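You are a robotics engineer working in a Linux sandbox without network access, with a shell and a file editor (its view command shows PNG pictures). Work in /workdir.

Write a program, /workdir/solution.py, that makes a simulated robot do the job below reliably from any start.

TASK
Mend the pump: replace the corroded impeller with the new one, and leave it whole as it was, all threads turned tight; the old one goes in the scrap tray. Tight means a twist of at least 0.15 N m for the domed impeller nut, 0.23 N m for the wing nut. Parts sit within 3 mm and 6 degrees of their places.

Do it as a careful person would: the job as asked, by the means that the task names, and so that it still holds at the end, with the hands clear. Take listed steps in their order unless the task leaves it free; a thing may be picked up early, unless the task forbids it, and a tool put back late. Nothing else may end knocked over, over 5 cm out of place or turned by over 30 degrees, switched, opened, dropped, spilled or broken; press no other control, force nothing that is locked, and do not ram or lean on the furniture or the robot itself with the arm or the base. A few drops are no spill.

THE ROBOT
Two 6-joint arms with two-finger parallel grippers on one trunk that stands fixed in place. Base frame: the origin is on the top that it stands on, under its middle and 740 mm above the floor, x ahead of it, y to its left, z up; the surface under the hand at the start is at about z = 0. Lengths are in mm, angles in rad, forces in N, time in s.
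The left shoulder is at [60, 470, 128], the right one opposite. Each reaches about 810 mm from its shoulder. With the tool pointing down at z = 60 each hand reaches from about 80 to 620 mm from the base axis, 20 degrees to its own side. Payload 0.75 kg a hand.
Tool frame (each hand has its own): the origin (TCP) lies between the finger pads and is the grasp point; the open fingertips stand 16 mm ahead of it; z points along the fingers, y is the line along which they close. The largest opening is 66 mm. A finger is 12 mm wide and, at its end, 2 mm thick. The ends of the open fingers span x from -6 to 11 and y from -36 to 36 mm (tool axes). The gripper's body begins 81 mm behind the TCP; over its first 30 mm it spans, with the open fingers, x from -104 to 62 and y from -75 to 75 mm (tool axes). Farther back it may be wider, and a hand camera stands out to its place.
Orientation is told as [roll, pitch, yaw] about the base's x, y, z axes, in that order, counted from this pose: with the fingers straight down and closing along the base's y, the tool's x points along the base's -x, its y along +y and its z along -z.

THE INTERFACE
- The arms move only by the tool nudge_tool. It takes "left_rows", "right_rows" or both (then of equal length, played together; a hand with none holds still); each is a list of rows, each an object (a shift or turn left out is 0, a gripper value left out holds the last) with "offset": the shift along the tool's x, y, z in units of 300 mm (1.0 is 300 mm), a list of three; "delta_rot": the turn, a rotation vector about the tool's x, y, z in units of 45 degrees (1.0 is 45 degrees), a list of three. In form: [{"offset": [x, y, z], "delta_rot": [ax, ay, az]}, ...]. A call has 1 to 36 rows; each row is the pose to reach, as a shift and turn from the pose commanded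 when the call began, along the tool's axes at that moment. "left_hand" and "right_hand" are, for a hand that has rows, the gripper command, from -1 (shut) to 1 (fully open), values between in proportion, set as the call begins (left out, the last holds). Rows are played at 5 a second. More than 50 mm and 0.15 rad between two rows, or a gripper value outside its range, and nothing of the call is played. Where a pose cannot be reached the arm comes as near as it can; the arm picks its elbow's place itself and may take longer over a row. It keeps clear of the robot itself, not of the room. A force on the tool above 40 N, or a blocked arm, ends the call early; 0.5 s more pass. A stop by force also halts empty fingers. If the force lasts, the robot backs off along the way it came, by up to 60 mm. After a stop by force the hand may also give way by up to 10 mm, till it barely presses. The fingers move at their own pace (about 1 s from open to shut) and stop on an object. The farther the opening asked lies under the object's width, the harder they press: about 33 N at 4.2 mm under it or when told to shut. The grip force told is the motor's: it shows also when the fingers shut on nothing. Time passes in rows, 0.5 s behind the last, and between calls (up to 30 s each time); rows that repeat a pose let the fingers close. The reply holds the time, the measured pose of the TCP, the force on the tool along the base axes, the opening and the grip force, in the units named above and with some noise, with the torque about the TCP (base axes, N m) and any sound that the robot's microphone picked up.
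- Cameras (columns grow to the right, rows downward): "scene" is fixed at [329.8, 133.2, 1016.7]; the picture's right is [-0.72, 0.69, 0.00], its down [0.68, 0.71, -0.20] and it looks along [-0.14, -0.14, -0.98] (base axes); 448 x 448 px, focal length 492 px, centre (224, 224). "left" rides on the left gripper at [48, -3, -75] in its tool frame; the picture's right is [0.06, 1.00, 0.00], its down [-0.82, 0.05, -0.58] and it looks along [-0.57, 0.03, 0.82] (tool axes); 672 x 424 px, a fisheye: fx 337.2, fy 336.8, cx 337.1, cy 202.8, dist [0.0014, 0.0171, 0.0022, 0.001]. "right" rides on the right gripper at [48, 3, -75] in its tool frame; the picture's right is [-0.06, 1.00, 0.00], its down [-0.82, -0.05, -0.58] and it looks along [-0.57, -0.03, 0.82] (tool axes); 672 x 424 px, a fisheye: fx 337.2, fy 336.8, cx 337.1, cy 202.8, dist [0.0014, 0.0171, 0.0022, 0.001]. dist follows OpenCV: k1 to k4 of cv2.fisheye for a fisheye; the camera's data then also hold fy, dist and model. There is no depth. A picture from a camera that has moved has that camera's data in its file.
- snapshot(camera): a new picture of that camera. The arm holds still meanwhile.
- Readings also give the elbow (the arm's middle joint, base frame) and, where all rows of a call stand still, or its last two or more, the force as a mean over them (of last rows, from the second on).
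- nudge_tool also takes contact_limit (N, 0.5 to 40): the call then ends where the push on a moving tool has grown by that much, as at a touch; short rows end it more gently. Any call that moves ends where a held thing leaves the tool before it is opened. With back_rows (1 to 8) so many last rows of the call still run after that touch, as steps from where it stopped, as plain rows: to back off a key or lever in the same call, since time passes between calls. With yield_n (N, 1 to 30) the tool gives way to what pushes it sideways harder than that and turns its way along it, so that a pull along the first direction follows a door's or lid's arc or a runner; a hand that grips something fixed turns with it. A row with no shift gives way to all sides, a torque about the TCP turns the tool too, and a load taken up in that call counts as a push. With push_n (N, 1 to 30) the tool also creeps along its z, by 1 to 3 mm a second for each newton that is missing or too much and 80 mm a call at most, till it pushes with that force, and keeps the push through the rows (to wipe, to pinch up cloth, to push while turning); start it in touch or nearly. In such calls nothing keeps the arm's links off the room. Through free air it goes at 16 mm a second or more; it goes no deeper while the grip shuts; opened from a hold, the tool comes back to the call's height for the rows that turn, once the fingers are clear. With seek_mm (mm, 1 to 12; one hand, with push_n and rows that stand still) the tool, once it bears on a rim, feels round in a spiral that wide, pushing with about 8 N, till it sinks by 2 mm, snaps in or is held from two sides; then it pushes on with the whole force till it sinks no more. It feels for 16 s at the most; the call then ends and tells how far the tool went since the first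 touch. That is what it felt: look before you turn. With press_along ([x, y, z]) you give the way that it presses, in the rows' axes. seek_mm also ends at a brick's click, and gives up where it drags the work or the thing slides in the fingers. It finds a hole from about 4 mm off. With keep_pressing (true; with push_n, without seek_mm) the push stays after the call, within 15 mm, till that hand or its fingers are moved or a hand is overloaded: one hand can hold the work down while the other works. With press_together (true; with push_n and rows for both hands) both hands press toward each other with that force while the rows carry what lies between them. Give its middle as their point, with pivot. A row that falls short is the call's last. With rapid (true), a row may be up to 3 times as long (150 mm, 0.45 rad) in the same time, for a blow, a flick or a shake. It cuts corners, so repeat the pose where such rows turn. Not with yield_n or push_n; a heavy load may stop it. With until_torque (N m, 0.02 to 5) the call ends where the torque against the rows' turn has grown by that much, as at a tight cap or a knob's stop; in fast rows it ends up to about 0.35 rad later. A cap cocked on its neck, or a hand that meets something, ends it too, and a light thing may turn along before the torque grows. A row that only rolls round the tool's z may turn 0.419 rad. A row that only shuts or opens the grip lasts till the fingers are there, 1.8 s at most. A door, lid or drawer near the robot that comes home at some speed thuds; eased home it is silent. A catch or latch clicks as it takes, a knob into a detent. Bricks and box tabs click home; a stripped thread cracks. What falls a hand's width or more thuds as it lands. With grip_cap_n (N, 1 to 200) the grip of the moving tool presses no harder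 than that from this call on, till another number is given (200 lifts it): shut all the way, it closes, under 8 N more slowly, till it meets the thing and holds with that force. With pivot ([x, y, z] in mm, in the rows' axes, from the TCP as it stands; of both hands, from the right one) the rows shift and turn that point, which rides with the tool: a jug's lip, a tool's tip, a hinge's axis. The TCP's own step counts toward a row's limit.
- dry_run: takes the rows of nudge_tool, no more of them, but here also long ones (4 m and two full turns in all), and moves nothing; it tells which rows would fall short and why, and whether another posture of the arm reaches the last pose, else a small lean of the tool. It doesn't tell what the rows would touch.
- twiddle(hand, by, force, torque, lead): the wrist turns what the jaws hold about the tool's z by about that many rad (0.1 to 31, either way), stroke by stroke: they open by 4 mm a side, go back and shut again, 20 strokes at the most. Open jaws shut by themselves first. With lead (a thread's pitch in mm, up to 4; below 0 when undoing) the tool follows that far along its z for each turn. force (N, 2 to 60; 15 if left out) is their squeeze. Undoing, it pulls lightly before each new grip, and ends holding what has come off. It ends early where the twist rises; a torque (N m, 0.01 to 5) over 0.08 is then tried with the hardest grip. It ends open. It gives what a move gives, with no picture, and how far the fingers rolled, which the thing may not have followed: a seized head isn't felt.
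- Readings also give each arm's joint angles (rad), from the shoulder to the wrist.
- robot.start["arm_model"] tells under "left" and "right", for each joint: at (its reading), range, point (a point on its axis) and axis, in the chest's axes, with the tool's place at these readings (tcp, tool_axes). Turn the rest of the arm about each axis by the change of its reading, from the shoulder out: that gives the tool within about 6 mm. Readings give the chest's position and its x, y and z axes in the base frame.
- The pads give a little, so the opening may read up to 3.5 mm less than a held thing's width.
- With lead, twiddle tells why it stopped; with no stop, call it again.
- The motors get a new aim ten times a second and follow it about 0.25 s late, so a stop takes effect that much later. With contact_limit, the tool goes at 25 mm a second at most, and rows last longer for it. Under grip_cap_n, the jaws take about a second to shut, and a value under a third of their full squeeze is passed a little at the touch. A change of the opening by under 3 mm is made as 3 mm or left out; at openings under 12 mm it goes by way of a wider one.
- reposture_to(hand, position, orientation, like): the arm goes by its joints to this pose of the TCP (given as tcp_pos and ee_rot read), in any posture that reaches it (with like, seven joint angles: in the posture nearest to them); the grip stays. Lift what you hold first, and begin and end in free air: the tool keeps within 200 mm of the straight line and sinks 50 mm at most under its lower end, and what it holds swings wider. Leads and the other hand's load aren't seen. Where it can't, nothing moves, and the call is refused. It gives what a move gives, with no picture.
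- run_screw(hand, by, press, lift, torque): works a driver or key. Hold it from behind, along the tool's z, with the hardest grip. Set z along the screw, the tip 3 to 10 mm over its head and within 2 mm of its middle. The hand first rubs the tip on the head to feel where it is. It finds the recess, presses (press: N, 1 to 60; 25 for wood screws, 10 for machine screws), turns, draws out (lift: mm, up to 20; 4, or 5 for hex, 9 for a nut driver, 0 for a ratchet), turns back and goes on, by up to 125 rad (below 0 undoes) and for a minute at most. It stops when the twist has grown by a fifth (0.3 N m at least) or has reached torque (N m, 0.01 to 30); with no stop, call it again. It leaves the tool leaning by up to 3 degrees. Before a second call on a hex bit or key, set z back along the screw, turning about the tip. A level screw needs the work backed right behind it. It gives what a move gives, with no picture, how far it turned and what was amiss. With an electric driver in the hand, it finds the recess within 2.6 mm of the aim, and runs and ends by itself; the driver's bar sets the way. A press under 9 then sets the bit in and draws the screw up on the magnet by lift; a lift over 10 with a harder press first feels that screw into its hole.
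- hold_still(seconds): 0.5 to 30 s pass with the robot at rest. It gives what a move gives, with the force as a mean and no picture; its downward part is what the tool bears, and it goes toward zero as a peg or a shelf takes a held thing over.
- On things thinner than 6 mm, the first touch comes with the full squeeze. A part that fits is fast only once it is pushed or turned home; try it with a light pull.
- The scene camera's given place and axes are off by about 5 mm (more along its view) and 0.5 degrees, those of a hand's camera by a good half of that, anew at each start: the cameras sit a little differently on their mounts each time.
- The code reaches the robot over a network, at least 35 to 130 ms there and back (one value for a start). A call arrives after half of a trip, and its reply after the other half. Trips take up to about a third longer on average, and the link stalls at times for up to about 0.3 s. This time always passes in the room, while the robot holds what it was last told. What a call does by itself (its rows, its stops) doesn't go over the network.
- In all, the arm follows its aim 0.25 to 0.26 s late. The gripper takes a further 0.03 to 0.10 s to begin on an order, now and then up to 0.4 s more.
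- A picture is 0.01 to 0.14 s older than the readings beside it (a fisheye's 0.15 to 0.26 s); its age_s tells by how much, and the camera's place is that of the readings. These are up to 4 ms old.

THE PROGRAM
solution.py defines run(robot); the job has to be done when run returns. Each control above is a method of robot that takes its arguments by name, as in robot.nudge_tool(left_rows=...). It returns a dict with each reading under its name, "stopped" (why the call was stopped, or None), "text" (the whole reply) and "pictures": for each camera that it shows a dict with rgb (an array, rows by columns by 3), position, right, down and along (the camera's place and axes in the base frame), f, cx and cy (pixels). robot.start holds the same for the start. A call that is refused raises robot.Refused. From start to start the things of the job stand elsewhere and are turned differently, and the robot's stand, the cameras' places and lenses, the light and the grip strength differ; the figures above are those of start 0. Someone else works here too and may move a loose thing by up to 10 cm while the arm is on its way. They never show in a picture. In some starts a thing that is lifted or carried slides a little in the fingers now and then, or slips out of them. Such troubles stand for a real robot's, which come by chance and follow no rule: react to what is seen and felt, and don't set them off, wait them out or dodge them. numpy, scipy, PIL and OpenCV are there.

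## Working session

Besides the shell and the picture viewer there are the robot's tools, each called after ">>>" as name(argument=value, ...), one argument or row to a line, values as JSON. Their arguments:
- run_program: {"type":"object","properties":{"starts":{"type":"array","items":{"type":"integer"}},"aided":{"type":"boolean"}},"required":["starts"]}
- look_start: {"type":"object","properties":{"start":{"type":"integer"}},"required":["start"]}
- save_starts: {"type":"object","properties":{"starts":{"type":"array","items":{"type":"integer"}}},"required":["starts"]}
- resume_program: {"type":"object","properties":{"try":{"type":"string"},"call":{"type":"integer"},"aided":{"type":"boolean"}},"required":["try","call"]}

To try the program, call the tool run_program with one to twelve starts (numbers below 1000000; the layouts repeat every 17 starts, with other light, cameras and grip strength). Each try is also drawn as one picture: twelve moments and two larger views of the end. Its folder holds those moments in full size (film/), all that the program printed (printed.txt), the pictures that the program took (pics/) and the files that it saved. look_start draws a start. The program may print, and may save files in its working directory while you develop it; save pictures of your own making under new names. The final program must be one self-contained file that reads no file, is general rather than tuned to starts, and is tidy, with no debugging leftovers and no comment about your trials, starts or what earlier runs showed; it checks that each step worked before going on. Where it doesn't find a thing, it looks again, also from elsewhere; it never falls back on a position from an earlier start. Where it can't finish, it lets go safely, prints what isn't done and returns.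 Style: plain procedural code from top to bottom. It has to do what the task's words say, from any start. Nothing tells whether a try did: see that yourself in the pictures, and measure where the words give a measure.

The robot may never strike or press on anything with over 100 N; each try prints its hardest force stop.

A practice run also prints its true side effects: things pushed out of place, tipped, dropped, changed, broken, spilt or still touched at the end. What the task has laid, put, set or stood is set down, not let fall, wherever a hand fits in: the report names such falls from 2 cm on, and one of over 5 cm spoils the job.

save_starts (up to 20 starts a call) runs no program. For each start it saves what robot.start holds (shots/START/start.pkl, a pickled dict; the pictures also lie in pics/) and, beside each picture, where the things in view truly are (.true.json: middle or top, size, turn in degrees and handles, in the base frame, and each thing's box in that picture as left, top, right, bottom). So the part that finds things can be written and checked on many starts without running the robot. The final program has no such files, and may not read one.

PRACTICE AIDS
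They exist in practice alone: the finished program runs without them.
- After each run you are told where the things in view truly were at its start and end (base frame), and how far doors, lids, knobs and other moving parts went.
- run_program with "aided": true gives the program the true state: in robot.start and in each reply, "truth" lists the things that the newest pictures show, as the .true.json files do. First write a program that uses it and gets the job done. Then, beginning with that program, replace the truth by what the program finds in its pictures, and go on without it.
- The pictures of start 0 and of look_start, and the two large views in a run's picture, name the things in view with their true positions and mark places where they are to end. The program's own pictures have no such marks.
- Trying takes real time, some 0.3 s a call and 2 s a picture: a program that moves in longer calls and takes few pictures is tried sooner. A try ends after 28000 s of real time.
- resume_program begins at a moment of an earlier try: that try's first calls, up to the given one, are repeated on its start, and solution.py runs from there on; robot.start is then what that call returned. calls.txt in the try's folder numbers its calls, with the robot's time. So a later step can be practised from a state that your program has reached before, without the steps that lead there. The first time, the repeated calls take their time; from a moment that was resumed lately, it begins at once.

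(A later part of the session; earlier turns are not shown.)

```bash
cd /workdir; sed -n 1,470p dev/main.py
```

```text
BORE = shape([KEYWAY, KEYWAY, arc(O, 6.7, 20.3, 24, 0.46, 2 * PI - 0.46)], middle=(0, 0, 20))
TRAY = shape([loop(corners(-75, 75, -65, 65), z, 18) for z in (0, 32)] + [loop(corners(-72, 72, -62, 62), z, 18) for z in (4, 32)],
             [prism(corners(*c), 0, 32) for c in ((-75, 75, -65, -62), (-75, 75, 62, 65), (-75, -72, -65, 65), (72, 75, -65, 65))]
             + [prism(corners(-75, 75, -65, 65), -3, 4)], middle=(0, 0, 16))
MARK = np.array([(x, y, 29.8) for x in (-1, 0, 1) for y in (-40, -37, -34)])
PITCH = 1.25
THREAD = 12 * PI
STUD_TOP = 138.0
PAD = 13.5


def bulk(*posts):
    """Points on the flanks and tops of upright posts (x, y, radius, height), to keep clear of."""
    rings = []
    for x, y, r, top in posts:
        rings += [((x, y), r, z) for z in np.linspace(0, top, int(top / 15) + 2)] + [((x, y), s, top) for s in np.arange(r, 0, -12)]
    return np.vstack([arc(c, r, z, int(r / 1.6) + 4)[:, :3] for c, r, z in rings])


MOTOR_BULK = np.vstack([bulk((0, 0, 48, 97), (0, -48, 22, 73), *[(0.8 * x, 0.8 * y, 30, 13) for x, y in BOLTS]), lozenge(96)[::3, :3]]
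                       + [line((x, 0, 96), (x, 0, STUD_TOP + 3), 8)[:, :3] for x in (-STUD - 4, 0, STUD + 4)])


def grasp(pinch, ahead=0.0, yaw=0.0, tilt=0.0):
    """The tool's pose in the frame of a part that it pinches so high above its foot, and so far ahead along the tool's x."""
    return frame([0, 0, pinch], rot([0, 0, yaw]) @ DOWN @ rot([0, tilt, 0])) @ frame([-ahead, 0, -PAD])


def holds(pinch, ahead, width, yaws, tilts, cost=0.0):
    return [SimpleNamespace(T=grasp(pinch, ahead, yaw, tilt), width=width, cost=cost + 2 * abs(tilt)) for yaw in yaws for tilt in tilts]


def list_things():
    """What is known of each thing. `rests` are the ways it can lie, `period` is the turn after which it looks alike, `faint` its least score."""
    def thing(name, seat=None, mounted=True, rests=(frame(),), faint=0.45, **kind):
        return SimpleNamespace(name=name, seat=seat, mounted=mounted, rests=rests, faint=faint,
                               T=None, hand=None, held=None, lost=False, left=0.0, turn=0.0, **kind)
    any_way, along, across = np.arange(24) * PI / 12, (0, PI), (-PI / 2, PI / 2)
    righting = (0.68, -0.89, PI / 2, -PI / 2, PI - 0.89, 0.68 - PI)
    wing = dict(shape=WING_NUT, colour='brass', area=330, bulk=bulk((0, 0, 17, 22)), room=42, period=PI, threaded=True,
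                pinch=5.5, width=15.7, opening=42, holds=holds(5.5, 0, 15.7, along, [0]) + holds(15, 3, 33.3, across, righting, 5),
                rests=[frame()] + [frame([0, 0, 8.4], rot([PI / 2, 0, 0]) @ rot([0, 0, a])) for a in (0, -0.35, 0.35)] + [frame([0, 0, 22], DOWN)])
    impeller = dict(shape=IMPELLER, area=2200, bulk=bulk((0, 0, 28, 10), (0, 0, 11, 20)), room=48, period=PI / 3, threaded=False,
                    pinch=17.0, opening=42, holds=holds(17, 3, 22.3, any_way, (0, -0.2, 0.2, -0.36, 0.36)))
    S.wings = [thing('wing nut', (x, 0, 127), **wing) for x, _ in STUDS]
    S.casing = thing('casing', (0, 0, 96), shape=CASING, colour='blue', area=8000, room=82, period=PI, threaded=False,
                     bulk=bulk((0, 0, 44, 29), (0, 0, 18, 57), (0, 55, 12, 25), *[(*c, 12, 31) for c in STUDS]), pinch=37.5, opening=55,
                     holds=holds(37.5, 2.5, 35.3, across, (0, -0.2, 0.2)) + holds(37.5, 2.5, 35.3, along, (0, -0.2, 0.2), 0.5))
    S.dome = thing('domed nut', (0, 0, 127), shape=DOMED_NUT, colour='grey', area=380, bulk=bulk((0, 0, 10, 19)), room=42, period=0.1,
                   threaded=True, pinch=6.3, width=18.6, opening=35, faint=0.38,
                   holds=holds(6.3, 0, 18.6, any_way, [0]) + holds(7.5, 3, 18.6, any_way[::3], righting, 5),
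                   rests=[frame(), frame([0, 0, 10.1], rot([PI / 2, 0, 0])), frame([0, 0, 19], DOWN)])
    S.old = thing('corroded impeller', (0, 0, 107), colour='green', faint=0.33, **impeller)
    S.new = thing('new impeller', (0, 0, 107), False, colour='brass', **impeller)
    S.tray = thing('scrap tray', None, False, shape=TRAY, colour='red', area=17000, room=110, period=PI,
                   bulk=np.vstack([TRAY.edges[:, :3], bulk((0, 0, 50, 4))]))
    S.things = [*S.wings, S.casing, S.dome, S.old, S.new, S.tray]
    S.clutter, S.wood, S.main = np.zeros((0, 3)), {}, None


def load(hand):
    return next((part for part in S.things if part.hand == hand), None)


def seat(part, above=0.0):
    return pump_pose() @ frame(np.add(part.seat, [0, 0, above]))


def where(part):
    """A thing's pose: in a hand, on the pump (a nut has `left` radians to go to its seat) or where it was last seen."""
    if part.hand:
        return tool(part.hand) @ part.held
    return swung(seat(part, np.clip(part.left, 0, THREAD) * PITCH / (2 * PI)), part.turn) if part.mounted else part.T


def pump_shape():
    """The pump as it now stands."""
    pieces = [(MOTOR, frame())]
    if S.casing.mounted:
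        pieces += [(CASING, frame(S.casing.seat))] + [(WING_HUB, inv(pump_pose()) @ where(nut)) for nut in S.wings if nut.mounted]
    else:
        pieces += [(FLANGE, frame())] + [(SHAFT, frame())] * (not S.old.mounted and not S.new.mounted)
    return joined(*pieces)


# ---------------------------------------------------------------- seeing

def look_up(pic, image, P):
    """The image's values where the picture shows the points P, and which of them it shows."""
    C = apply(inv(pic.pose), P)
    uv = project(pic, C)
    shown = in_picture(pic, uv) & (C[:, 2] > 0) & ~hidden(C, np.zeros(3), pic.blocks)
    u, v = np.where(shown[:, None], uv, 0).round().astype(int).T
    return image[v, u], shown


def grid(x0, x1, y0, y1, step=10):
    x, y = np.mgrid[x0:x1:step, y0:y1:step]
    return np.dstack([x, y, 0 * x]).astype(float)


def tints(pic):
    """Red over green, green over blue, and brightness, as logarithms."""
    if pic.tints is None:
        red, green, blue = cv2.split(np.log(cv2.GaussianBlur(pic.rgb.astype(np.float32), (0, 0), 1.2) + 6))
        pic.tints = np.dstack([red - green, green - blue, green])
    return pic.tints


def learn_wood(pics):
    """The bench's tint in each camera, from which all colours are counted."""
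    for camera in {pic.hand for pic in pics}:
        samples = [look_up(pic, tints(pic), grid(40, 280, -380, 380).reshape(-1, 3)) for pic in pics if pic.hand == camera]
        S.wood[camera] = np.median(np.vstack([values[shown] for values, shown in samples]), 0)


def coloured(pic, colour):
    red, yellow, light = cv2.split(tints(pic) - S.wood[pic.hand])
    masks = {'blue': red + yellow < -0.6, 'red': red > 0.35, 'brass': (yellow > 0.22) & (red < 0.35) | (pic.rgb[..., 0] > 250),
             'green': (red < -0.16) & (yellow > -0.2), 'grey': (red + yellow < -0.14) & (red + yellow > -0.6)}
    return (masks[colour] if colour in masks else ~np.any([*masks.values(), light < -1.4], 0)).astype(np.uint8)


def blobs(pic, colour, area, z):
    """Where patches of this colour and of about this area lie, if they are at the height z."""
    mask = coloured(pic, colour)
    v, u = np.mgrid[0:mask.shape[0]:4, 0:mask.shape[1]:4]
    fingers = hidden(300 * sight(pic, np.c_[u.ravel(), v.ravel()] + 1.5), np.zeros(3), pic.blocks).reshape(u.shape)
    mask = mask * cv2.resize(np.uint8(~fingers), mask.shape[::-1], interpolation=cv2.INTER_NEAREST)
    _, _, stats, middles = cv2.connectedComponentsWithStats(cv2.morphologyEx(mask, cv2.MORPH_CLOSE, np.ones((3, 3))))
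    P = on_level(pic, middles, z)
    size = stats[:, 4] * (norm(P - pic.pose[:3, 3], axis=1) / pic.f[0]) ** 2 / area
    return P[(size > 0.35) & (size < 2.2) & (stats[:, 4] > 40) & (np.abs(P[:, 0] - 150) < 400) & (np.abs(P[:, 1]) < 560)]


def fit_near(pic, thing, poses, reach, spread, tries=4):
    """The best fit of a shape near any of these poses, with its own pose in the base frame."""
    fit = search(pic, [inv(pic.pose) @ T for T in poses], thing, reach, spread, tries)
    fit.pose = pic.pose @ fit.T
    return fit


def middle(thing):
    return apply(where(thing), thing.shape.middle)


def settled(T, thing):
    """The pose T, tipped about the thing's middle into the nearest way that it can lie."""
    up = max((rest[2, :3] for rest in thing.rests), key=lambda up: up @ T[2, :3])
    return T @ twist(np.r_[0, 0, 0, np.cross(up, T[2, :3])], thing.shape.middle)


def lying_at(thing, p, step):
    """All ways in which a thing can lie on the bench with its middle over the point p."""
    poses = [swung(rest, a) for rest in thing.rests for a in np.arange(0, thing.period if abs(rest[2, 2]) > 0.9 else 2 * PI, step)]
    return [frame((p - apply(T, thing.shape.middle)) * [1, 1, 0]) @ T for T in poses]


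def see_pump(pic):
    """Fit the pump in a hand's picture and learn from it how that arm and the pump stand to each other."""
    own, blocks = 14 * HANDS.index(pic.hand), pic.blocks
    S.P[own:own + 8, own:own + 8] += 6e-4 ** 2 * np.eye(8)
    thing, slack = pump_shape(), np.array([0.5, 0.5, 0.4, 0.003, 0.003, 0.003])
    expect = lambda x: inv(camera_pose(pic, x)) @ pump_pose(x)
    T, H = foresee(expect, thing.middle)
    spread = H @ S.P @ H.T + np.diag(np.square(2 * slack))
    doubt = np.sqrt(np.diag(spread))
    reach = int(np.clip(3 * doubt[:3].max() * pic.f[0] / norm(apply(T, thing.middle)), 12, 70))
    turns = (0,) if doubt[5] < 0.015 else doubt[5] * np.array([-1.8, -0.6, 0.6, 1.8])
    fit = search(pic, [T @ twist(np.array([0, 0, 0, 0, 0, a]), thing.middle) for a in turns], thing, reach, spread, 2 * len(turns))
    miss = untwist(inv(T) @ fit.T, thing.middle)
    if fit.score < 0.45 or fit.count < 60 or miss @ np.linalg.solve(spread, miss) > 40:
        return False
    learn(expect, fit, thing.middle, slack)
    place_camera(pic)
    pic.blocks = blocks
    return True


def marked_side(pics, T):
    """The casing's pose T or its half turn, whichever has the yellow mark in the right place."""
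    yellow = []
    for pose in (T, swung(T, PI)):
        samples = [look_up(pic, tints(pic)[..., 1], apply(pose, MARK)) for pic in pics]
        yellow.append(max([values[shown].mean() for values, shown in samples if shown.any()], default=0.3))
    return T if yellow[0] >= yellow[1] else swung(T, PI)


def keyed_side(pic, T):
    """Of the six poses in which the impeller's vanes look alike, the one that puts the keyway where the picture has it."""
    poses = [T @ upright([0, 0, 0], k * PI / 3) for k in range(6)]
    return max(poses, key=lambda pose: refine(pic, inv(pic.pose) @ pose, BORE, [0.2] * 3 + [0.005] * 3, (1, 1)).score)


def find_pump(pics):
    fits = [(fit_near(pic, pump_shape(), [upright([*p[:2], 0], a) for a in np.arange(0, PI, 0.2)], 30, [10, 10, 10, 0.05, 0.05, 0.1]), pic)
            for pic in pics for p in blobs(pic, 'blue', 10000, 105)]
    fits.sort(key=lambda f: -f[0].merit)
    if not fits or fits[0][0].score < 0.5:
        return False
    S.x[28:31] = *apply(fits[0][0].pose, [0, 0, 110])[:2], heading(fits[0][0].pose)
    seen = [pic for _, pic in fits if see_pump(pic)]
    for pic in pics:
        place_camera(pic)
    S.x[30] = heading(marked_side(seen, seat(S.casing)))
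    return {pic.hand for pic in seen} == set(HANDS)


def find(thing, pics):
    """Find a thing on the bench by its colour and outline."""
    others = [(middle(other)[:2], 0.45 * other.room + 8) for other in S.things
              if other not in (thing, S.tray) and not other.lost and not other.hand and where(other) is not None]
    others += [(cell[:2], 15) for cell in S.clutter[S.clutter[:, 2] > 90]]
    fits = [fit_near(pic, thing.shape, lying_at(thing, p, 0.22), int(0.3 * thing.room), [8, 8, 4, 0.02, 0.02, 0.12], 2 + 2 * len(thing.rests))
            for pic in pics for p in blobs(pic, thing.colour, thing.area, thing.shape.middle[2])
            if all(norm(p[:2] - c) > r for c, r in others)]
    fit = max(fits, key=lambda f: f.merit, default=None)
    if not fit or fit.score < thing.faint - 0.05 or fit.count < 60:
        return False
    thing.T = settled(fit.pose, thing)
    return True


def see_on_bench(pic, thing, wide=False):
    """Fit a thing near where it is thought to lie; with `wide`, whichever way it lies."""
    poses = lying_at(thing, middle(thing), 0.18) if wide else [thing.T]
    fit = fit_near(pic, thing.shape, poses, 40 if wide else 24, [4, 4, 3, 0.02, 0.02, 0.1], 4 * len(thing.rests))
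    if fit.score < thing.faint or fit.count < 50:
        return False
    thing.T = settled(keyed_side(pic, fit.pose) if wide and thing is S.new else fit.pose, thing)
    if wide and thing is S.casing:
        thing.T = marked_side([pic], thing.T)
    return True


def shows(pic, colour, P):
    """The share of the points P that have this colour, of those that the picture shows; and those that have not."""
    has, shown = look_up(pic, coloured(pic, colour), P)
    return (has[shown].sum() + 1) / (shown.sum() + 1), P[shown & (has == 0)]


def look(hand):
    """A picture from a hand, which also shows anew how its load sits in the fingers."""
    pic, part = snapshot(hand), load(hand)
    if part:
        slides = [twist(np.array([0, 0, dz, 0, a, 0]), np.array([3, 0, PAD])) for dz in (0, 4) for a in (-0.3, -0.12, 0, 0.12, 0.3)]
        fits = [fit_near(pic, part.shape, [pic.tool @ part.held], 12, [2, 2, 2, 0.02, 0.02, 0.06], 2),
                fit_near(pic, part.shape, [pic.tool @ slide @ part.held for slide in slides], 30, [4, 4, 4, 0.1, 0.1, 0.1], 5)]
        for fit in sorted(fits, key=lambda f: -f.merit - 8 * (f is fits[0])):
            held = inv(pic.tool) @ fit.pose
            if fit.score > part.faint and abs(held[1, 2]) < 0.1 and abs(apply(held, [0, 0, part.pinch])[1]) < 2.5:
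                part.held = held
                break
        pic.blocks += moved_solids(inv(pic.mount) @ part.held, part.shape.solids)
    return pic


# ---------------------------------------------------------------- room to move

def shoulder(hand):
    return apply(S.chest, S.arms[hand].points[1])


def bearing(hand, p):
    d = p[:2] - shoulder(hand)[:2]
    return np.arctan2(d[1], d[0])


def posture(hand, T):
    """How much of the arm's length a pose of the tool takes, and how far it bends the wrist."""
    arm = S.arms[hand]
    upper, fore = norm(arm.points[2] - arm.points[1]), norm(arm.points[4] - arm.points[2])
    d = apply(T @ inv(arm.tool), arm.points[4]) - shoulder(hand)
    slope = np.arcsin(d[2] / norm(d)) - np.arccos(np.clip((fore ** 2 + d @ d - upper ** 2) / (2 * fore * norm(d)), -1, 1))
    return norm(d) / (upper + fore), np.arccos(np.r_[d[:2] / norm(d[:2]) * np.cos(slope), np.sin(slope)] @ T[:3, 2])


def robot_bulk():
    """The trunk's foot and leaning mast, and the feet of the arms."""
    mast = [arc((-15 - 0.322 * (z - 137), 0), 22, z, 12)[:, :3] for z in range(137, 480, 15)]
    feet = [(*shoulder(hand)[:2], r, top) for hand in HANDS for r, top in ((105, 30), (60, 170))]
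    return np.vstack([bulk((0, 0, 45, 110), (-5, 0, 30, 140), *feet), *mast])


def map_bench(pics):
    """Note what else stands on the bench: where no picture shows it bare. The wider a thing's foot, the taller it is taken to be."""
    cells = grid(-300, 560, -520, 521)
    taken = np.ones(cells.shape[:2], bool)
    for pic in pics:
        bare, shown = look_up(pic, cv2.erode(coloured(pic, 'bare'), np.ones((5, 5))), cells.reshape(-1, 3))
        taken &= ~(shown & (bare > 0)).reshape(taken.shape)
    S.clutter = np.zeros((0, 3))
    taken &= cKDTree(obstacles()[:, :2]).query(cells[..., :2])[0] > 22
    taken = cv2.morphologyEx(cv2.morphologyEx(np.uint8(taken), cv2.MORPH_OPEN, np.ones((3, 3))), cv2.MORPH_CLOSE, np.ones((7, 7)))
    cells[..., 2] = np.minimum(15 + 19 * cv2.distanceTransform(taken, cv2.DIST_L2, 3), 270)
    S.clutter = cells[taken > 0]


def obstacles(*leave_out, pump=True):
    placed = [apply(where(thing), thing.bulk) for thing in S.things
              if thing not in leave_out and not thing.hand and not thing.lost and (pump or not thing.mounted)]
    return np.vstack([S.robot_bulk, S.clutter, *placed] + ([apply(pump_pose(), MOTOR_BULK)] if pump else []))


def hand_boxes(opening):
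    """The hand as boxes: x from and to, y either way, z from and to."""
    side = opening / 2
    return np.array([[-9, 12, side + 10, -3, 16], [-17, 18, side + 20, -28, -3], [-24, 21, side + 31, -78, -28], [-30, 32, 76, -100, -78],
                     [-118, -30, 28, -140, -88], [32, 64, 10, -100, -70], [-35, 35, 35, -230, -100]])


def distances(T, opening, points):
    """How far the nearer points are from the hand at the pose T."""
    x0, x1, y1, z0, z1 = hand_boxes(opening).T[..., None]
    x, y, z = apply(inv(T), points[norm(points[:, :2] - T[:2, 3], axis=1) < 220]).T
    return np.sqrt((x - np.clip(x, x0, x1)) ** 2 + (y - np.clip(y, -y1, y1)) ** 2 + (z - np.clip(z, z0, z1)) ** 2).min(0)


def clearance(T, opening, points):
    """The room round the hand at the pose T, with the bench under its body counted in."""
    x0, x1, y1, _, z1 = hand_boxes(opening)[2:].T
    lowest = T[2, 3] + np.minimum(x0 * T[2, 0], x1 * T[2, 0]) - y1 * abs(T[2, 1]) + z1 * T[2, 2]
    return min(distances(T, opening, points).min(initial=30), lowest.min())


def tall_clutter():
    """The cells of clutter that may belong to something tall."""
    tall = S.clutter[S.clutter[:, 2] > 90, :2]
    return S.clutter[cKDTree(tall).query(S.clutter[:, :2])[0] < 60] if len(tall) else S.clutter[:0]


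def level(part=None):
    """The height at which the TCP passes over the pump with this part."""
    return (168 if S.casing.mounted else 160) + PAD + (part.pinch if part else 5)


def unease(hand, T, part, points, walls):
    """How badly a pose suits a hand that comes down to it with this part; infinite where it cannot be taken."""
    if T[2, 2] > -0.55 or abs(T[2, 1]) > 0.2:
        return np.inf
    high = at_height(T, level(part)) if T[2, 2] < -0.9 else raised(T, 70)
    reach, bend = np.array([posture(hand, pose) for pose in (T, high)]).T
    wound = abs(wrap(heading(T) - bearing(hand, T[:3, 3])))
    if reach.max() > 0.975 or wound > 2.75 or bend.max() > 2.12 or bend.min() < 0.3:
        return np.inf
    room = min(clearance(raised(T, dz), part.opening, points) for dz in (0, 30))
    crowding = np.count_nonzero(distances(T, part.opening, walls * [1, 1, 0] + [0, 0, T[2, 3] + 95]) < 15)
    strain = 20 * max(reach.max() - 0.88, 0) + 3 * max(0.7 - bend.min(), 0) + 0.1 * wound
    return np.inf if room < 4 else 0.003 * (30 - room) ** 2 + 0.05 * crowding + strain


def home(hand):
    return downward(shoulder(hand) * [1, 0.85, 0] + [250, 0, 320])


def within_reach(hand, T):
    start = home(hand)
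    q = solve_arm(hand, start, S.arms[hand].at)
    return q is not None and route(hand, T, 60, start, q) is not None


def clear_way(hand, path, points):
    """Whether the hand and its load keep clear of the points along a path."""
    part, tree = load(hand), cKDTree(points)
    poses = [true_pose(hand, q, S.x)[0] for q in path]
    return all(clearance(T, 66, points) > 5 and (not part or tree.query(apply(T @ part.held, part.bulk))[0].min() > 10) for T in poses)


def travel(hand, goal, opening=None):
    """Go up, across and down to the goal, no higher than it takes to keep clear of everything; the other hand makes way first."""
    other = HANDS[1 - HANDS.index(hand)]
    if S.main and norm(tool(other)[:3, 3] - home(other)[:3, 3]) > 40 and norm(goal[:3, 3] - home(hand)[:3, 3]) > 1:
        travel(other, home(other))
    start, part = tool(hand), load(hand)
    options = {} if opening is None or part else {'opening': opening}
    miss = gap(start, goal)
    if norm(miss[:2]) < 20 and norm(miss[3:]) < 0.2:
        return move(hand, goal, 15, **options)
    points, top = obstacles() if S.main else S.robot_bulk, level(part)
    low = [(z, 0) for z in (top - 105, top - 70) if max(start[2, 3], goal[2, 3]) < z + 25]
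    for z, outward in low + [(top, 0), (top, 40), (top + 35, 0), (top + 35, 80), (top + 70, 0)]:
        up, over = (at_height(T, max(T[2, 3], z)) for T in (start, goal))
        half = frame((up[:3, 3] + over[:3, 3]) / 2 + [outward, 0, 0], up[:3, :3])
        path, at = [S.arms[hand].q], start
        for stop in [up] + [half] * bool(outward) + [over, goal]:
            leg = route(hand, stop, 35, at, path[-1])
            if leg is None or stop is not up and stop is not goal and not clear_way(hand, leg[:-1], points):
                break
            path, at = path + (leg + leg[-1:]) * bool(norm(gap(at, stop)) > 1e-6), stop
        else:
            return play(hand, path[1:] + path[-1:], **options)
    raise Mishap(f'the {hand} hand finds no clear way to {goal[:3, 3].round()}')


def free_spot(part, hands):
    """A piece of bare bench near the pump and away from the edges, in reach of these hands, with room for the part and the gripper."""
    points = obstacles(part)
    for first in (S.casing, S.dome):
        if first is part:
            break
        if first.mounted:
            points = np.vstack([points, bulk((*free_spot(first, hands)[:2], first.room - 20, 30))])
    ground = ConvexHull(np.vstack([S.robot_bulk[S.robot_bulk[:, 2] < 1], apply(pump_pose(), MOTOR_BULK), apply(S.tray.T, S.tray.bulk)])[:, :2])
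    cells = grid(-100, 450, -450, 451).reshape(-1, 3)
    overhang = (cells[:, :2] @ ground.equations[:, :2].T + ground.equations[:, 2]).max(1) + 0.6 * part.room
    spare = cKDTree(points[:, :2]).query(cells[:, :2])[0] - part.room
    head_room = cKDTree(np.vstack([points[points[:, 2] > 80], tall_clutter()])[:, :2]).query(cells[:, :2])[0]
    reach = np.array([norm(cells[:, :2] - shoulder(hand)[:2], axis=1) for hand in hands])
    cost = (norm(cells - pump_pose()[:3, 3], axis=1) / 100 + np.maximum(20 - spare, 0) / 20 + np.maximum(130 - head_room, 0) / 25
            + np.maximum(reach.max(0) - 450, 0) / 30 + np.maximum(220 - reach.min(0), 0) / 30
            + np.maximum(overhang, 0) / 60 + np.maximum(60 - cells[:, 0], 0) / 30)
    cost[(spare < 0) | (head_room < 60) | (reach.max(0) > 525) | (overhang > 100)] = np.inf
    if not np.isfinite(cost).any():
        raise Failed(f'there is no room to set the {part.name} down')
    return cells[cost.argmin()]


def parking(part, hands):
    """Poses for the part on a free spot: upright, and for a nut that cannot be righted at one go, on its side with its foot toward a shoulder."""
    p = free_spot(part, hands)
    return [turned_any_way(p)] + [[upright(p, bearing(hand, p) + PI / 2 + a) @ rest for hand in hands for a in (0, -0.4, 0.4)] for rest in part.rests[1:2]]


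# ---------------------------------------------------------------- looking for things

def look_round(hand, p, z, back=0.0):
    """Pictures four ways round from above the point p, as far as the hand can get there."""
    yaws = bearing(hand, np.array(p)) + np.array([-0.75, -0.25, 0.25, 0.75]) * PI
    if wrap(heading(tool(hand)) - bearing(hand, tool(hand)[:3, 3])) > 0:
        yaws = yaws[::-1]
    for yaw in yaws:
        try:
            travel(hand, downward([*p[:2], z], yaw) @ frame([back, 0, 0]), 66)
        except Mishap:
            continue
        yield look(hand)


def views(p):
    """Pictures of the bench round the point p from ever more places."""
    hands = sorted(HANDS, key=lambda hand: norm(shoulder(hand)[:2] - p[:2]))
    yield from look_round(hands[0], p, 225, 30)
    for hand in hands:
        yield from look_round(hand, shoulder(hand) * [1, 0.5, 0] + [90, 0, 0], 320)
    yield snapshot('scene')


def inspect(part):
    """Look at a part on the bench from close above, to see exactly how it lies."""
    points, walls = obstacles(part), tall_clutter()
    poses = [(hand, downward([*middle(part)[:2], part.pinch + 62], yaw)) for hand in HANDS for yaw in np.arange(12) * PI / 6]
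    costs = [unease(hand, T, part, points, walls) + posture(hand, T)[0] for hand, T in poses]
    if not np.isfinite(min(costs)):
        return False
    hand, T = poses[np.argmin(costs)]
    travel(hand, T, part.opening)
    return see_on_bench(look(hand), part, wide=True)


def back_on_pump(pic, part):
    """Whether a part that was let go has come to rest on its stud or shaft."""
    heights = (0, 7.7) if part.threaded else (0,)
    turns = np.arange(0, part.period, 0.25) if part.threaded else (0,)
    fit = fit_near(pic, part.shape, [swung(seat(part, z), a) for z in heights for a in turns], 8, [1, 1, 3, 0.02, 0.02, 0.1])
    off = apply(inv(seat(part)) @ fit.pose, [0, 0, 0])
    if fit.score < part.faint + 0.03 or norm(off[:2]) > 2.5 or off[2] > heights[-1] + 2.5 or pic.hand is None:
        return False
    part.mounted, part.left = True, max(off[2], 0) * 2 * PI / PITCH * part.threaded
    return True
```

```bash
cd /workdir; sed -n 470,943p dev/main.py
```

```text
def hunt(thing):
    """Find a thing that is not where it was thought to be."""
    thing.lost = True
    p = pump_pose()[:3, 3] if thing.T is None else middle(thing)
    over_seat = thing.seat is not None and norm(seat(thing)[:2, 3] - p[:2]) < 15
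    for pic in views(p):
        if over_seat and back_on_pump(pic, thing) or find(thing, [pic]) and (thing is S.tray or inspect(thing)):
            thing.lost = False
            return
    raise Failed(f'the {thing.name} is nowhere to be seen')


def survey():
    """Calibrate the cameras, find the pump, the tray and the new impeller, and map the bench."""
    S.robot_bulk = robot_bulk()
    calibrated = {hand: calibrate_mount(picture(S.now['pictures'][hand], hand)) for hand in HANDS}
    for hand in HANDS:
        travel(hand, home(hand))
    pics = [snapshot('scene')]
    for place in ([90, 0, 0], [190, 0, 0]):
        for hand in HANDS:
            for pic in look_round(hand, shoulder(hand) * [1, 0.5, 0] + place, 320):
                calibrated[hand] = calibrated[hand] or calibrate_mount(pic)
                place_camera(pic)
                pics.append(pic)
            travel(hand, home(hand))
        learn_wood(pics)
        if all(calibrated.values()) and find_pump(pics[1:]):
            break
    else:
        raise Failed('the pump was not found')
    S.main = min(HANDS, key=lambda hand: norm(shoulder(hand) - pump_pose()[:3, 3]))
    for thing in (S.tray, S.new):
        thing.lost = not find(thing, pics)
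    map_bench(pics)
    if S.tray.lost:
        hunt(S.tray)
    if S.new.lost or not inspect(S.new):
        hunt(S.new)


# ---------------------------------------------------------------- picking and placing

def turned_any_way(p):
    return [upright(p, yaw) for yaw in np.arange(12) * PI / 6]


def surroundings(part, T):
    """What the hand has to keep clear of when the part is at T."""
    return obstacles(part, pump=T[2, 3] < 60)


def plan(part, targets, hands):
    """The hand and the hold that best suit the part both where it is and at one of the targets; None if there is none."""
    source, walls = where(part), tall_clutter()
    here, there = surroundings(part, source), surroundings(part, targets[0])
    options = []
    for hand in hands:
        for hold in part.holds:
            cost = unease(hand, source @ hold.T, part, here, walls) + hold.cost
            if np.isfinite(cost):
                options += [(cost + unease(hand, T @ hold.T, part, there, walls), hand, hold, T) for T in targets]
    for cost, hand, hold, target in sorted(options, key=lambda option: option[0])[:30]:
        if np.isfinite(cost) and all(within_reach(hand, raised(T @ hold.T, dz)) for T in (source, target) for dz in (0, 70)):
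            return hand, hold
    return None


def shut_on(hand, width, leeway=2.5):
    found = relax(hand, 5, opening=0)[hand + '_width']
    if not width - 2.5 < found < width + leeway:
        raise Mishap(f'the fingers closed to {found} mm instead of {width}')


def take_over(part, hand, T):
    """Note that the hand now carries the part, which stands at T."""
    part.hand, part.held, part.mounted = hand, inv(tool(hand)) @ T, False
    weigh_anew(hand, part)
    look(hand)


def weigh_anew(hand, part):
    """A load changes how far the arm droops and sags."""
    change = 0.008 if part is S.casing else 0.003
    S.arms[hand].doubt[1:5, 0, 0] += change ** 2
    own = 14 * HANDS.index(hand) + 6
    S.P[own:own + 2, own:own + 2] += (change / 4) ** 2 * np.eye(2)


def take(part, hand, hold):
    """Pick a part up from the bench or pull it off the pump."""
    for above in (34 if part.mounted else 55, 16):
        travel(hand, raised(where(part) @ hold.T, above), part.opening)
        pic = look(hand)
        if part.mounted:
            see_pump(pic)
        elif not see_on_bench(pic, part):
            part.lost = True
            raise Mishap(f'the {part.name} is not where it was')
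    T, on_pump = where(part), part.mounted
    move(hand, T @ hold.T, 6)
    trim(hand, T @ hold.T, 1.0)
    shut_on(hand, hold.width)
    take_over(part, hand, T)
    goal = raised(tool(hand), 50 if part is S.casing else 36)
    move(hand, goal, 4 if on_pump else 12, free=not on_pump)
    if tool(hand)[2, 3] < goal[2, 3] - 12:
        raise Mishap('it does not come away')


def press(hand, step):
    """Lower the hand in short steps, so that it never presses hard, until it goes no farther."""
    start = tool(hand)
    for _ in range(12):
        z = tool(hand)[2, 3]
        move(hand, at_height(start, z - step), 2.5, free=False)
        if tool(hand)[2, 3] > z - 0.3 * step:
            return


def release(part):
    """Let go of a part that stands on something, and draw back."""
    hand = part.hand
    relax(hand, 2)
    part.T, part.hand = settled(where(part), part), None
    relax(hand, 4, opening=part.opening)
    weigh_anew(hand, part)
    move(hand, raised(tool(hand), 32), 10)


def best_target(part, targets):
    """Of these poses for a held part, the one that suits its hand best; None if none does."""
    points, walls = surroundings(part, targets[0]), tall_clutter()
    poses = [T @ inv(part.held) for T in targets]
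    costs = [unease(part.hand, T, part, points, walls) + 0.1 * abs(wrap(heading(T) - heading(tool(part.hand)))) for T in poses]
    return next((targets[k] for k in np.argsort(costs) if np.isfinite(costs[k]) and within_reach(part.hand, poses[k])), None)


def hover(part, T, above):
    travel(part.hand, raised(T, above) @ inv(part.held))
    return look(part.hand)


def set_down(part, T):
    """Stand the held part at T, by touch, and see that it stands there."""
    hand = part.hand
    hover(part, T, 14)
    move(hand, raised(T, 4) @ inv(part.held), 6)
    press(hand, 4.5)
    if abs(where(part)[2, 3] - T[2, 3]) > 6:
        raise Mishap('it does not come to stand')
    release(part)
    if not see_on_bench(look(hand), part):
        part.lost = True
        raise Mishap('it does not stand where it was put')


def put_aside(part, hands):
    """Set the held part down on a free piece of bench that these hands can reach."""
    T = next((T for targets in parking(part, hands) if (T := best_target(part, targets)) is not None), None)
    if T is None:
        raise Failed(f'the {part.name} cannot be set down')
    bare, taken = shows(hover(part, T, 60), 'bare', bulk((*T[:2, 3], part.room - 12, 0)))
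    if bare < 0.7 and len(taken) > 8:
        S.clutter = np.vstack([S.clutter, taken + [0, 0, 40]])
        raise Mishap('its place on the bench is taken')
    set_down(part, T)


def askew(part):
    """Whether a nut sits in the fingers so that the wrist cannot turn it about its axis."""
    return part.threaded and (part.held[2, 2] > -np.cos(0.08) or abs(part.held[0, 3]) > 3 or part.held[2, 3] > PAD + part.pinch + 4)


def fetch(part, targets, hands=HANDS):
    """Get the part into a hand that can bring it to one of the targets, by way of the bench if need be; gives that target."""
    for _ in range(6):
        if part.hand:
            target = best_target(part, targets) if part.hand in hands and not (askew(part) and targets[0][2, 3] > 60) else None
            if target is not None:
                return target
            put_aside(part, {part.hand, S.main})
        if part.lost:
            hunt(part)
        if part.mounted and part.threaded:
            unscrew(part)
            continue
        way = plan(part, targets, hands)
        for hand in sorted(HANDS, key=lambda hand: hand != S.main):
            for stop in [] if way else parking(part, {hand, S.main}):
                way = way or plan(part, stop, [hand])
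        if way is None:
            raise Failed(f'no hand can get at the {part.name}')
        take(part, *way)
    raise Failed(f'the {part.name} cannot be brought to its place')


def line_up(part, goal, z):
    """Bring the held part over its seat, its foot at the height z; goal(z) gives the tool's pose by what is known so far."""
    hand, seen = part.hand, False
    if part is S.casing:
        aside = (shoulder(hand) - pump_pose()[:3, 3]) * [1, 1, 0]
        travel(hand, frame(100 * aside / norm(aside)) @ goal(z + 18))
        seen = see_pump(look(hand))
    for above in (12, 3):
        travel(hand, goal(z + above))
        seen = see_pump(look(hand)) or seen
        if askew(part):
            raise Mishap(f'the {part.name} has slid in the fingers')
    if not seen:
        raise Mishap('the pump cannot be made out')
    move(hand, goal(z), 4)
    trim(hand, goal(z), 2.5, part.held[:3, 3])


# ---------------------------------------------------------------- threads

def nut_pose(part, yaw, ahead=0.0):
    return downward(apply(where(part), [0, 0, part.pinch + PAD]), yaw) @ frame([-ahead, 0, 0])


def see_wings(pic, part, turns):
    """Find which way a wing nut on its stud is turned, of about these turns from how it was thought to be."""
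    fit = fit_near(pic, part.shape, [swung(where(part), a) for a in turns], 12, [1.5, 1.5, 2, 0.015, 0.015, 0.1])
    if fit.score < 0.35:
        raise Mishap('its wings cannot be made out')
    part.turn = heading(fit.pose) - heading(seat(part))
    return heading(fit.pose)


def sweep(part, wings=None):
    """The lower yaw of a half turn over a nut that the wrist can make, as near along its wings as may be."""
    hand, points = S.main, obstacles(pump=False)
    ways = [(yaw, 0) for yaw in np.arange(24) * PI / 12] if wings is None else [
        (wings + k * PI + off, off) for k in (0, 1) for off in np.arange(-4, 5) * 0.06]
    options = []
    for low, off in ways:
        wound = abs(wrap(S.arms[hand].q[5] - spin(hand) * (low + PI / 2 - heading(tool(hand)))))
        room = min(clearance(downward(apply(seat(part), [0, 0, 19]), low + a), part.opening, points) for a in np.linspace(0, PI, 7))
        options.append((100 * (wound + PI / 2 > 2.95) + 0.01 * (30 - room) ** 2 + 3 * abs(off) + 0.3 * wound, low))
    return min(options)[1]


def regrip(part, low, angle, ahead=0.0):
    """Open, roll to this angle of the sweep, centre the hand on the nut if it has strayed, and shut."""
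    hand = S.main
    roll(hand, wrap(heading(tool(hand)) - low - PI / 2) + PI / 2 - angle, wait=3, opening=part.opening)
    goal = nut_pose(part, low + angle, ahead)
    if norm(apply(tool(hand), [0, 0, PAD]) - apply(goal, [0, 0, PAD])) > 1.5:
        trim(hand, goal, 1.0)
    shut_on(hand, part.width, 8)


def lag(part, low):
    """How far a wing nut's wings have strayed from the ends of the sweep."""
    return 0.0 if part is S.dome else np.clip(wrap(heading(where(part)) - low, PI), -0.1, 0.1)


def stroke(part, angle, step=0.39, **options):
    """Turn the gripped nut along its thread; gives the twist felt at the end."""
    before = heading(tool(S.main))
    reply = roll(S.main, angle, PITCH, step, **options)
    if reply[S.main + '_width'] < 10:
        raise Mishap('the fingers slid off the nut')
    part.left -= angle
    part.turn += heading(tool(S.main)) - before
    return reply[S.main + '_torque'][2] * np.sign(angle)


def comes_away(hand):
    """Pull lightly: whether the gripped nut follows."""
    start = tool(hand)
    move(hand, raised(start, 3), 3, free=False)
    if tool(hand)[2, 3] > start[2, 3] + 1.6:
        return True
    relax(hand)
    return False


def unscrew(part):
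    """Take a nut off its thread; it ends in the hand."""
    hand, winged = S.main, part is not S.dome
    travel(hand, raised(nut_pose(part, bearing(hand, seat(part)[:3, 3]) + 0.6), 45), part.opening)
    pic = look(hand)
    see_pump(pic)
    low = sweep(part, see_wings(pic, part, np.arange(0, PI, 0.18)) if winged else None)
    travel(hand, raised(nut_pose(part, low), 28))
    if not see_pump(look(hand)):
        raise Mishap('the pump cannot be made out')
    move(hand, nut_pose(part, low), 7)
    trim(hand, nut_pose(part, low), 1.0)
    if winged:
        shut_on(hand, part.width)
        stroke(part, -1.2, 0.12)
        angle = wrap(see_wings(look(hand), part, np.arange(-5, 2) * 0.14) - low - 1, PI) + 1
        regrip(part, low, np.clip(angle, 0, 1.5))
        stroke(part, np.clip(angle, 0, 1.5) - PI)
        part.left -= 1.2 - angle
    else:
        for tries in range(10):
            regrip(part, low, 0, 2.5)
            if stroke(part, -0.5, 0.15, about=2.5) < 0.14 and tries:
                break
            part.left -= 0.3
    while part.left < THREAD + 8 * PI:
        regrip(part, low, 0)
        stroke(part, lag(part, low) - PI)
        if part.left > THREAD - 1 and comes_away(hand):
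            move(hand, raised(tool(hand), 10), 3, free=False)
            return take_over(part, hand, tool(hand) @ inv(grasp(part.pinch, 0, heading(tool(hand)) - heading(where(part)))))
    raise Failed(f'the {part.name} does not come off')


def run_down(part, low, step, rise):
    """Turn a nut in, in these steps near its seat, until the twist has risen by so much; gives the twist of the free thread."""
    idle, angle = [], 0.0
    while part.left > -3 * PI:
        if angle < 0.05:
            regrip(part, low, PI)
            angle = PI + lag(part, low)
        turn = min(angle, max(part.left - 0.5, step))
        twist_felt = stroke(part, turn, until_torque=0.35) if turn > step else stroke(part, turn, step)
        angle -= turn
        if len(idle) > 2 and twist_felt > np.median(idle) + rise:
            if part.left > 2 * PI:
                raise Mishap('it binds before its seat')
            return np.median(idle)
        if turn > step:
            idle.append(twist_felt)
    raise Mishap('it does not come to bear')


def tighten_dome(part, low, idle):
    """The round nut slips in the fingers, so it gets their full twist in short strokes, each from a new grip."""
    firm = 0
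    for tries in range(10):
        regrip(part, low, 1.0, 2.5)
        firm += stroke(part, 0.5, 0.15, about=2.5) > idle + 0.18
        if firm >= 3 and tries >= 3:
            break
    if not firm:
        print('The domed nut slips in the fingers and may not be tight enough.')


# ---------------------------------------------------------------- the job

def lay_aside(part):
    if part.lost:
        hunt(part)
    if part.mounted or part.hand or clearance(downward(middle(part) * [1, 1, 0] + [0, 0, 20]), 0, apply(S.tray.T, S.tray.bulk)) < 15:
        fetch(part, parking(part, [S.main])[0], [S.main])
        put_aside(part, [S.main])


def scrap(part):
    if S.tray.lost:
        hunt(S.tray)
    T = fetch(part, turned_any_way([*S.tray.T[:2, 3], 4]))
    if shows(hover(part, T, 110), 'red', bulk((*T[:2, 3], 45, 4)))[0] < 0.8:
        S.tray.lost = True
        raise Mishap('the tray is not where it was')
    set_down(part, T)


def push_on(part):
    """Slide the impeller over its key, or the casing over its studs, down to the seat."""
    fetch(part, [seat(part)])
    hand = part.hand
    for x, y, turn in ((0, 0, 0), (0, 0, 0), (0.7, 0, 0.06), (-0.7, 0, -0.06), (0, 0.7, -0.12), (0, -0.7, 0.12)):
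        offset = upright([x, y, 0], turn if part is S.new else 0.1 * turn)
        goal = lambda z: at_height(seat(part), z) @ offset @ inv(part.held)
        line_up(part, goal, STUD_TOP + 4)
        if part is S.new:
            move(hand, goal(129), 4)
            trim(hand, goal(129), 2.5, part.held[:3, 3])
        press(hand, 7)
        look(hand)
        if where(part)[2, 3] < part.seat[2] + 2.5:
            break
        move(hand, at_height(tool(hand), goal(STUD_TOP + 10)[2, 3]), 4, free=False)
    else:
        put_aside(part, {hand, S.main})
        part.lost = True
        raise Mishap('it does not go down to its seat')
    release(part)
    if not back_on_pump(look(hand), part):
        part.lost = True
        raise Mishap('it does not sit on its seat')


def screw_on(part):
    """Start a nut on its thread, run it down and tighten it."""
    hand = S.main
    fetch(part, turned_any_way(seat(part)[:3, 3]), [hand])
    low = sweep(part)
    for x, y in ((0, 0), (0, 0), (0.8, 0), (-0.8, 0), (0, 0.8), (0, -0.8)):
        goal = lambda z: downward([*seat(part)[:2, 3], z], low + PI) @ frame([x, y, 0] - part.held[:3, 3])
        line_up(part, goal, STUD_TOP + 3)
        press(hand, 5)
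        if where(part)[2, 3] < STUD_TOP - 1.5:
            roll(hand, PI, PITCH, 0.2)
            relax(hand)
            if not comes_away(hand):
                break
        move(hand, raised(tool(hand), 14), 4, free=False)
    else:
        put_aside(part, [hand])
        raise Mishap('it does not catch the thread')
    part.turn = heading(where(part)) - heading(seat(part))
    part.hand, part.mounted, part.left = None, True, THREAD - PI
    if part is S.dome:
        tighten_dome(part, low, run_down(part, low, 0.4, 0.12))
    else:
        run_down(part, low, 0.12, 0.36)
    part.left = 0.0
    relax(hand, 4, opening=part.opening)
    move(hand, raised(tool(hand), 32), 10)
    if not back_on_pump(look(hand), part) or part.left > 3 * PI:
        raise Mishap('it does not sit on its seat')
    part.left = 0.0


def back_off():
    """After a mishap: open the empty hands and rise clear."""
    for hand in HANDS:
        if tool(hand)[2, 3] < level(load(hand)) - 5:
            if not load(hand):
                relax(hand, 4, opening=max(41, S.now[hand + '_width'] + 12))
            move(hand, raised(tool(hand), min(50, level(load(hand)) - tool(hand)[2, 3])), 6, free=False)


def persist(step, *arguments):
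    """Do a step, over again after each mishap."""
    for tries in range(8):
        try:
            if tries:
                back_off()
            return step(*arguments)
        except Mishap as mishap:
            print(f'Mishap: {mishap}.')
    raise Failed('it went wrong too often')


def clear_away():
    """Set down whatever is still held and take both hands out of the way."""
    for hand in HANDS:
        if load(hand):
            put_aside(load(hand), [hand])
    back_off()
    for hand in HANDS:
        travel(hand, home(hand))


def run(robot):
    wake(robot)
    list_things()
    steps = [('find the pump, the new impeller and the scrap tray', survey)]
    steps += [(f'take the {part.name} off', lay_aside, part) for part in (*S.wings, S.casing, S.dome)]
    steps += [('put the corroded impeller in the scrap tray', scrap, S.old), ('fit the new impeller', push_on, S.new),
              ('screw the domed nut on', screw_on, S.dome), ('put the casing back', push_on, S.casing)]
    steps += [('screw a wing nut on', screw_on, nut) for nut in S.wings] + [('take the hands clear', clear_away)]
    try:
        while steps:
            persist(*steps[0][1:])
            steps.pop(0)
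        print('The pump is mended.')
    except (Failed, robot.Refused) as trouble:
        print(f'Stopped: {trouble}. Not done: ' + '; '.join(step[0] for step in steps[:-1]) + '.')
        try:
            persist(clear_away)
        except (Failed, robot.Refused):
            print('The hands could not be taken clear.')
```

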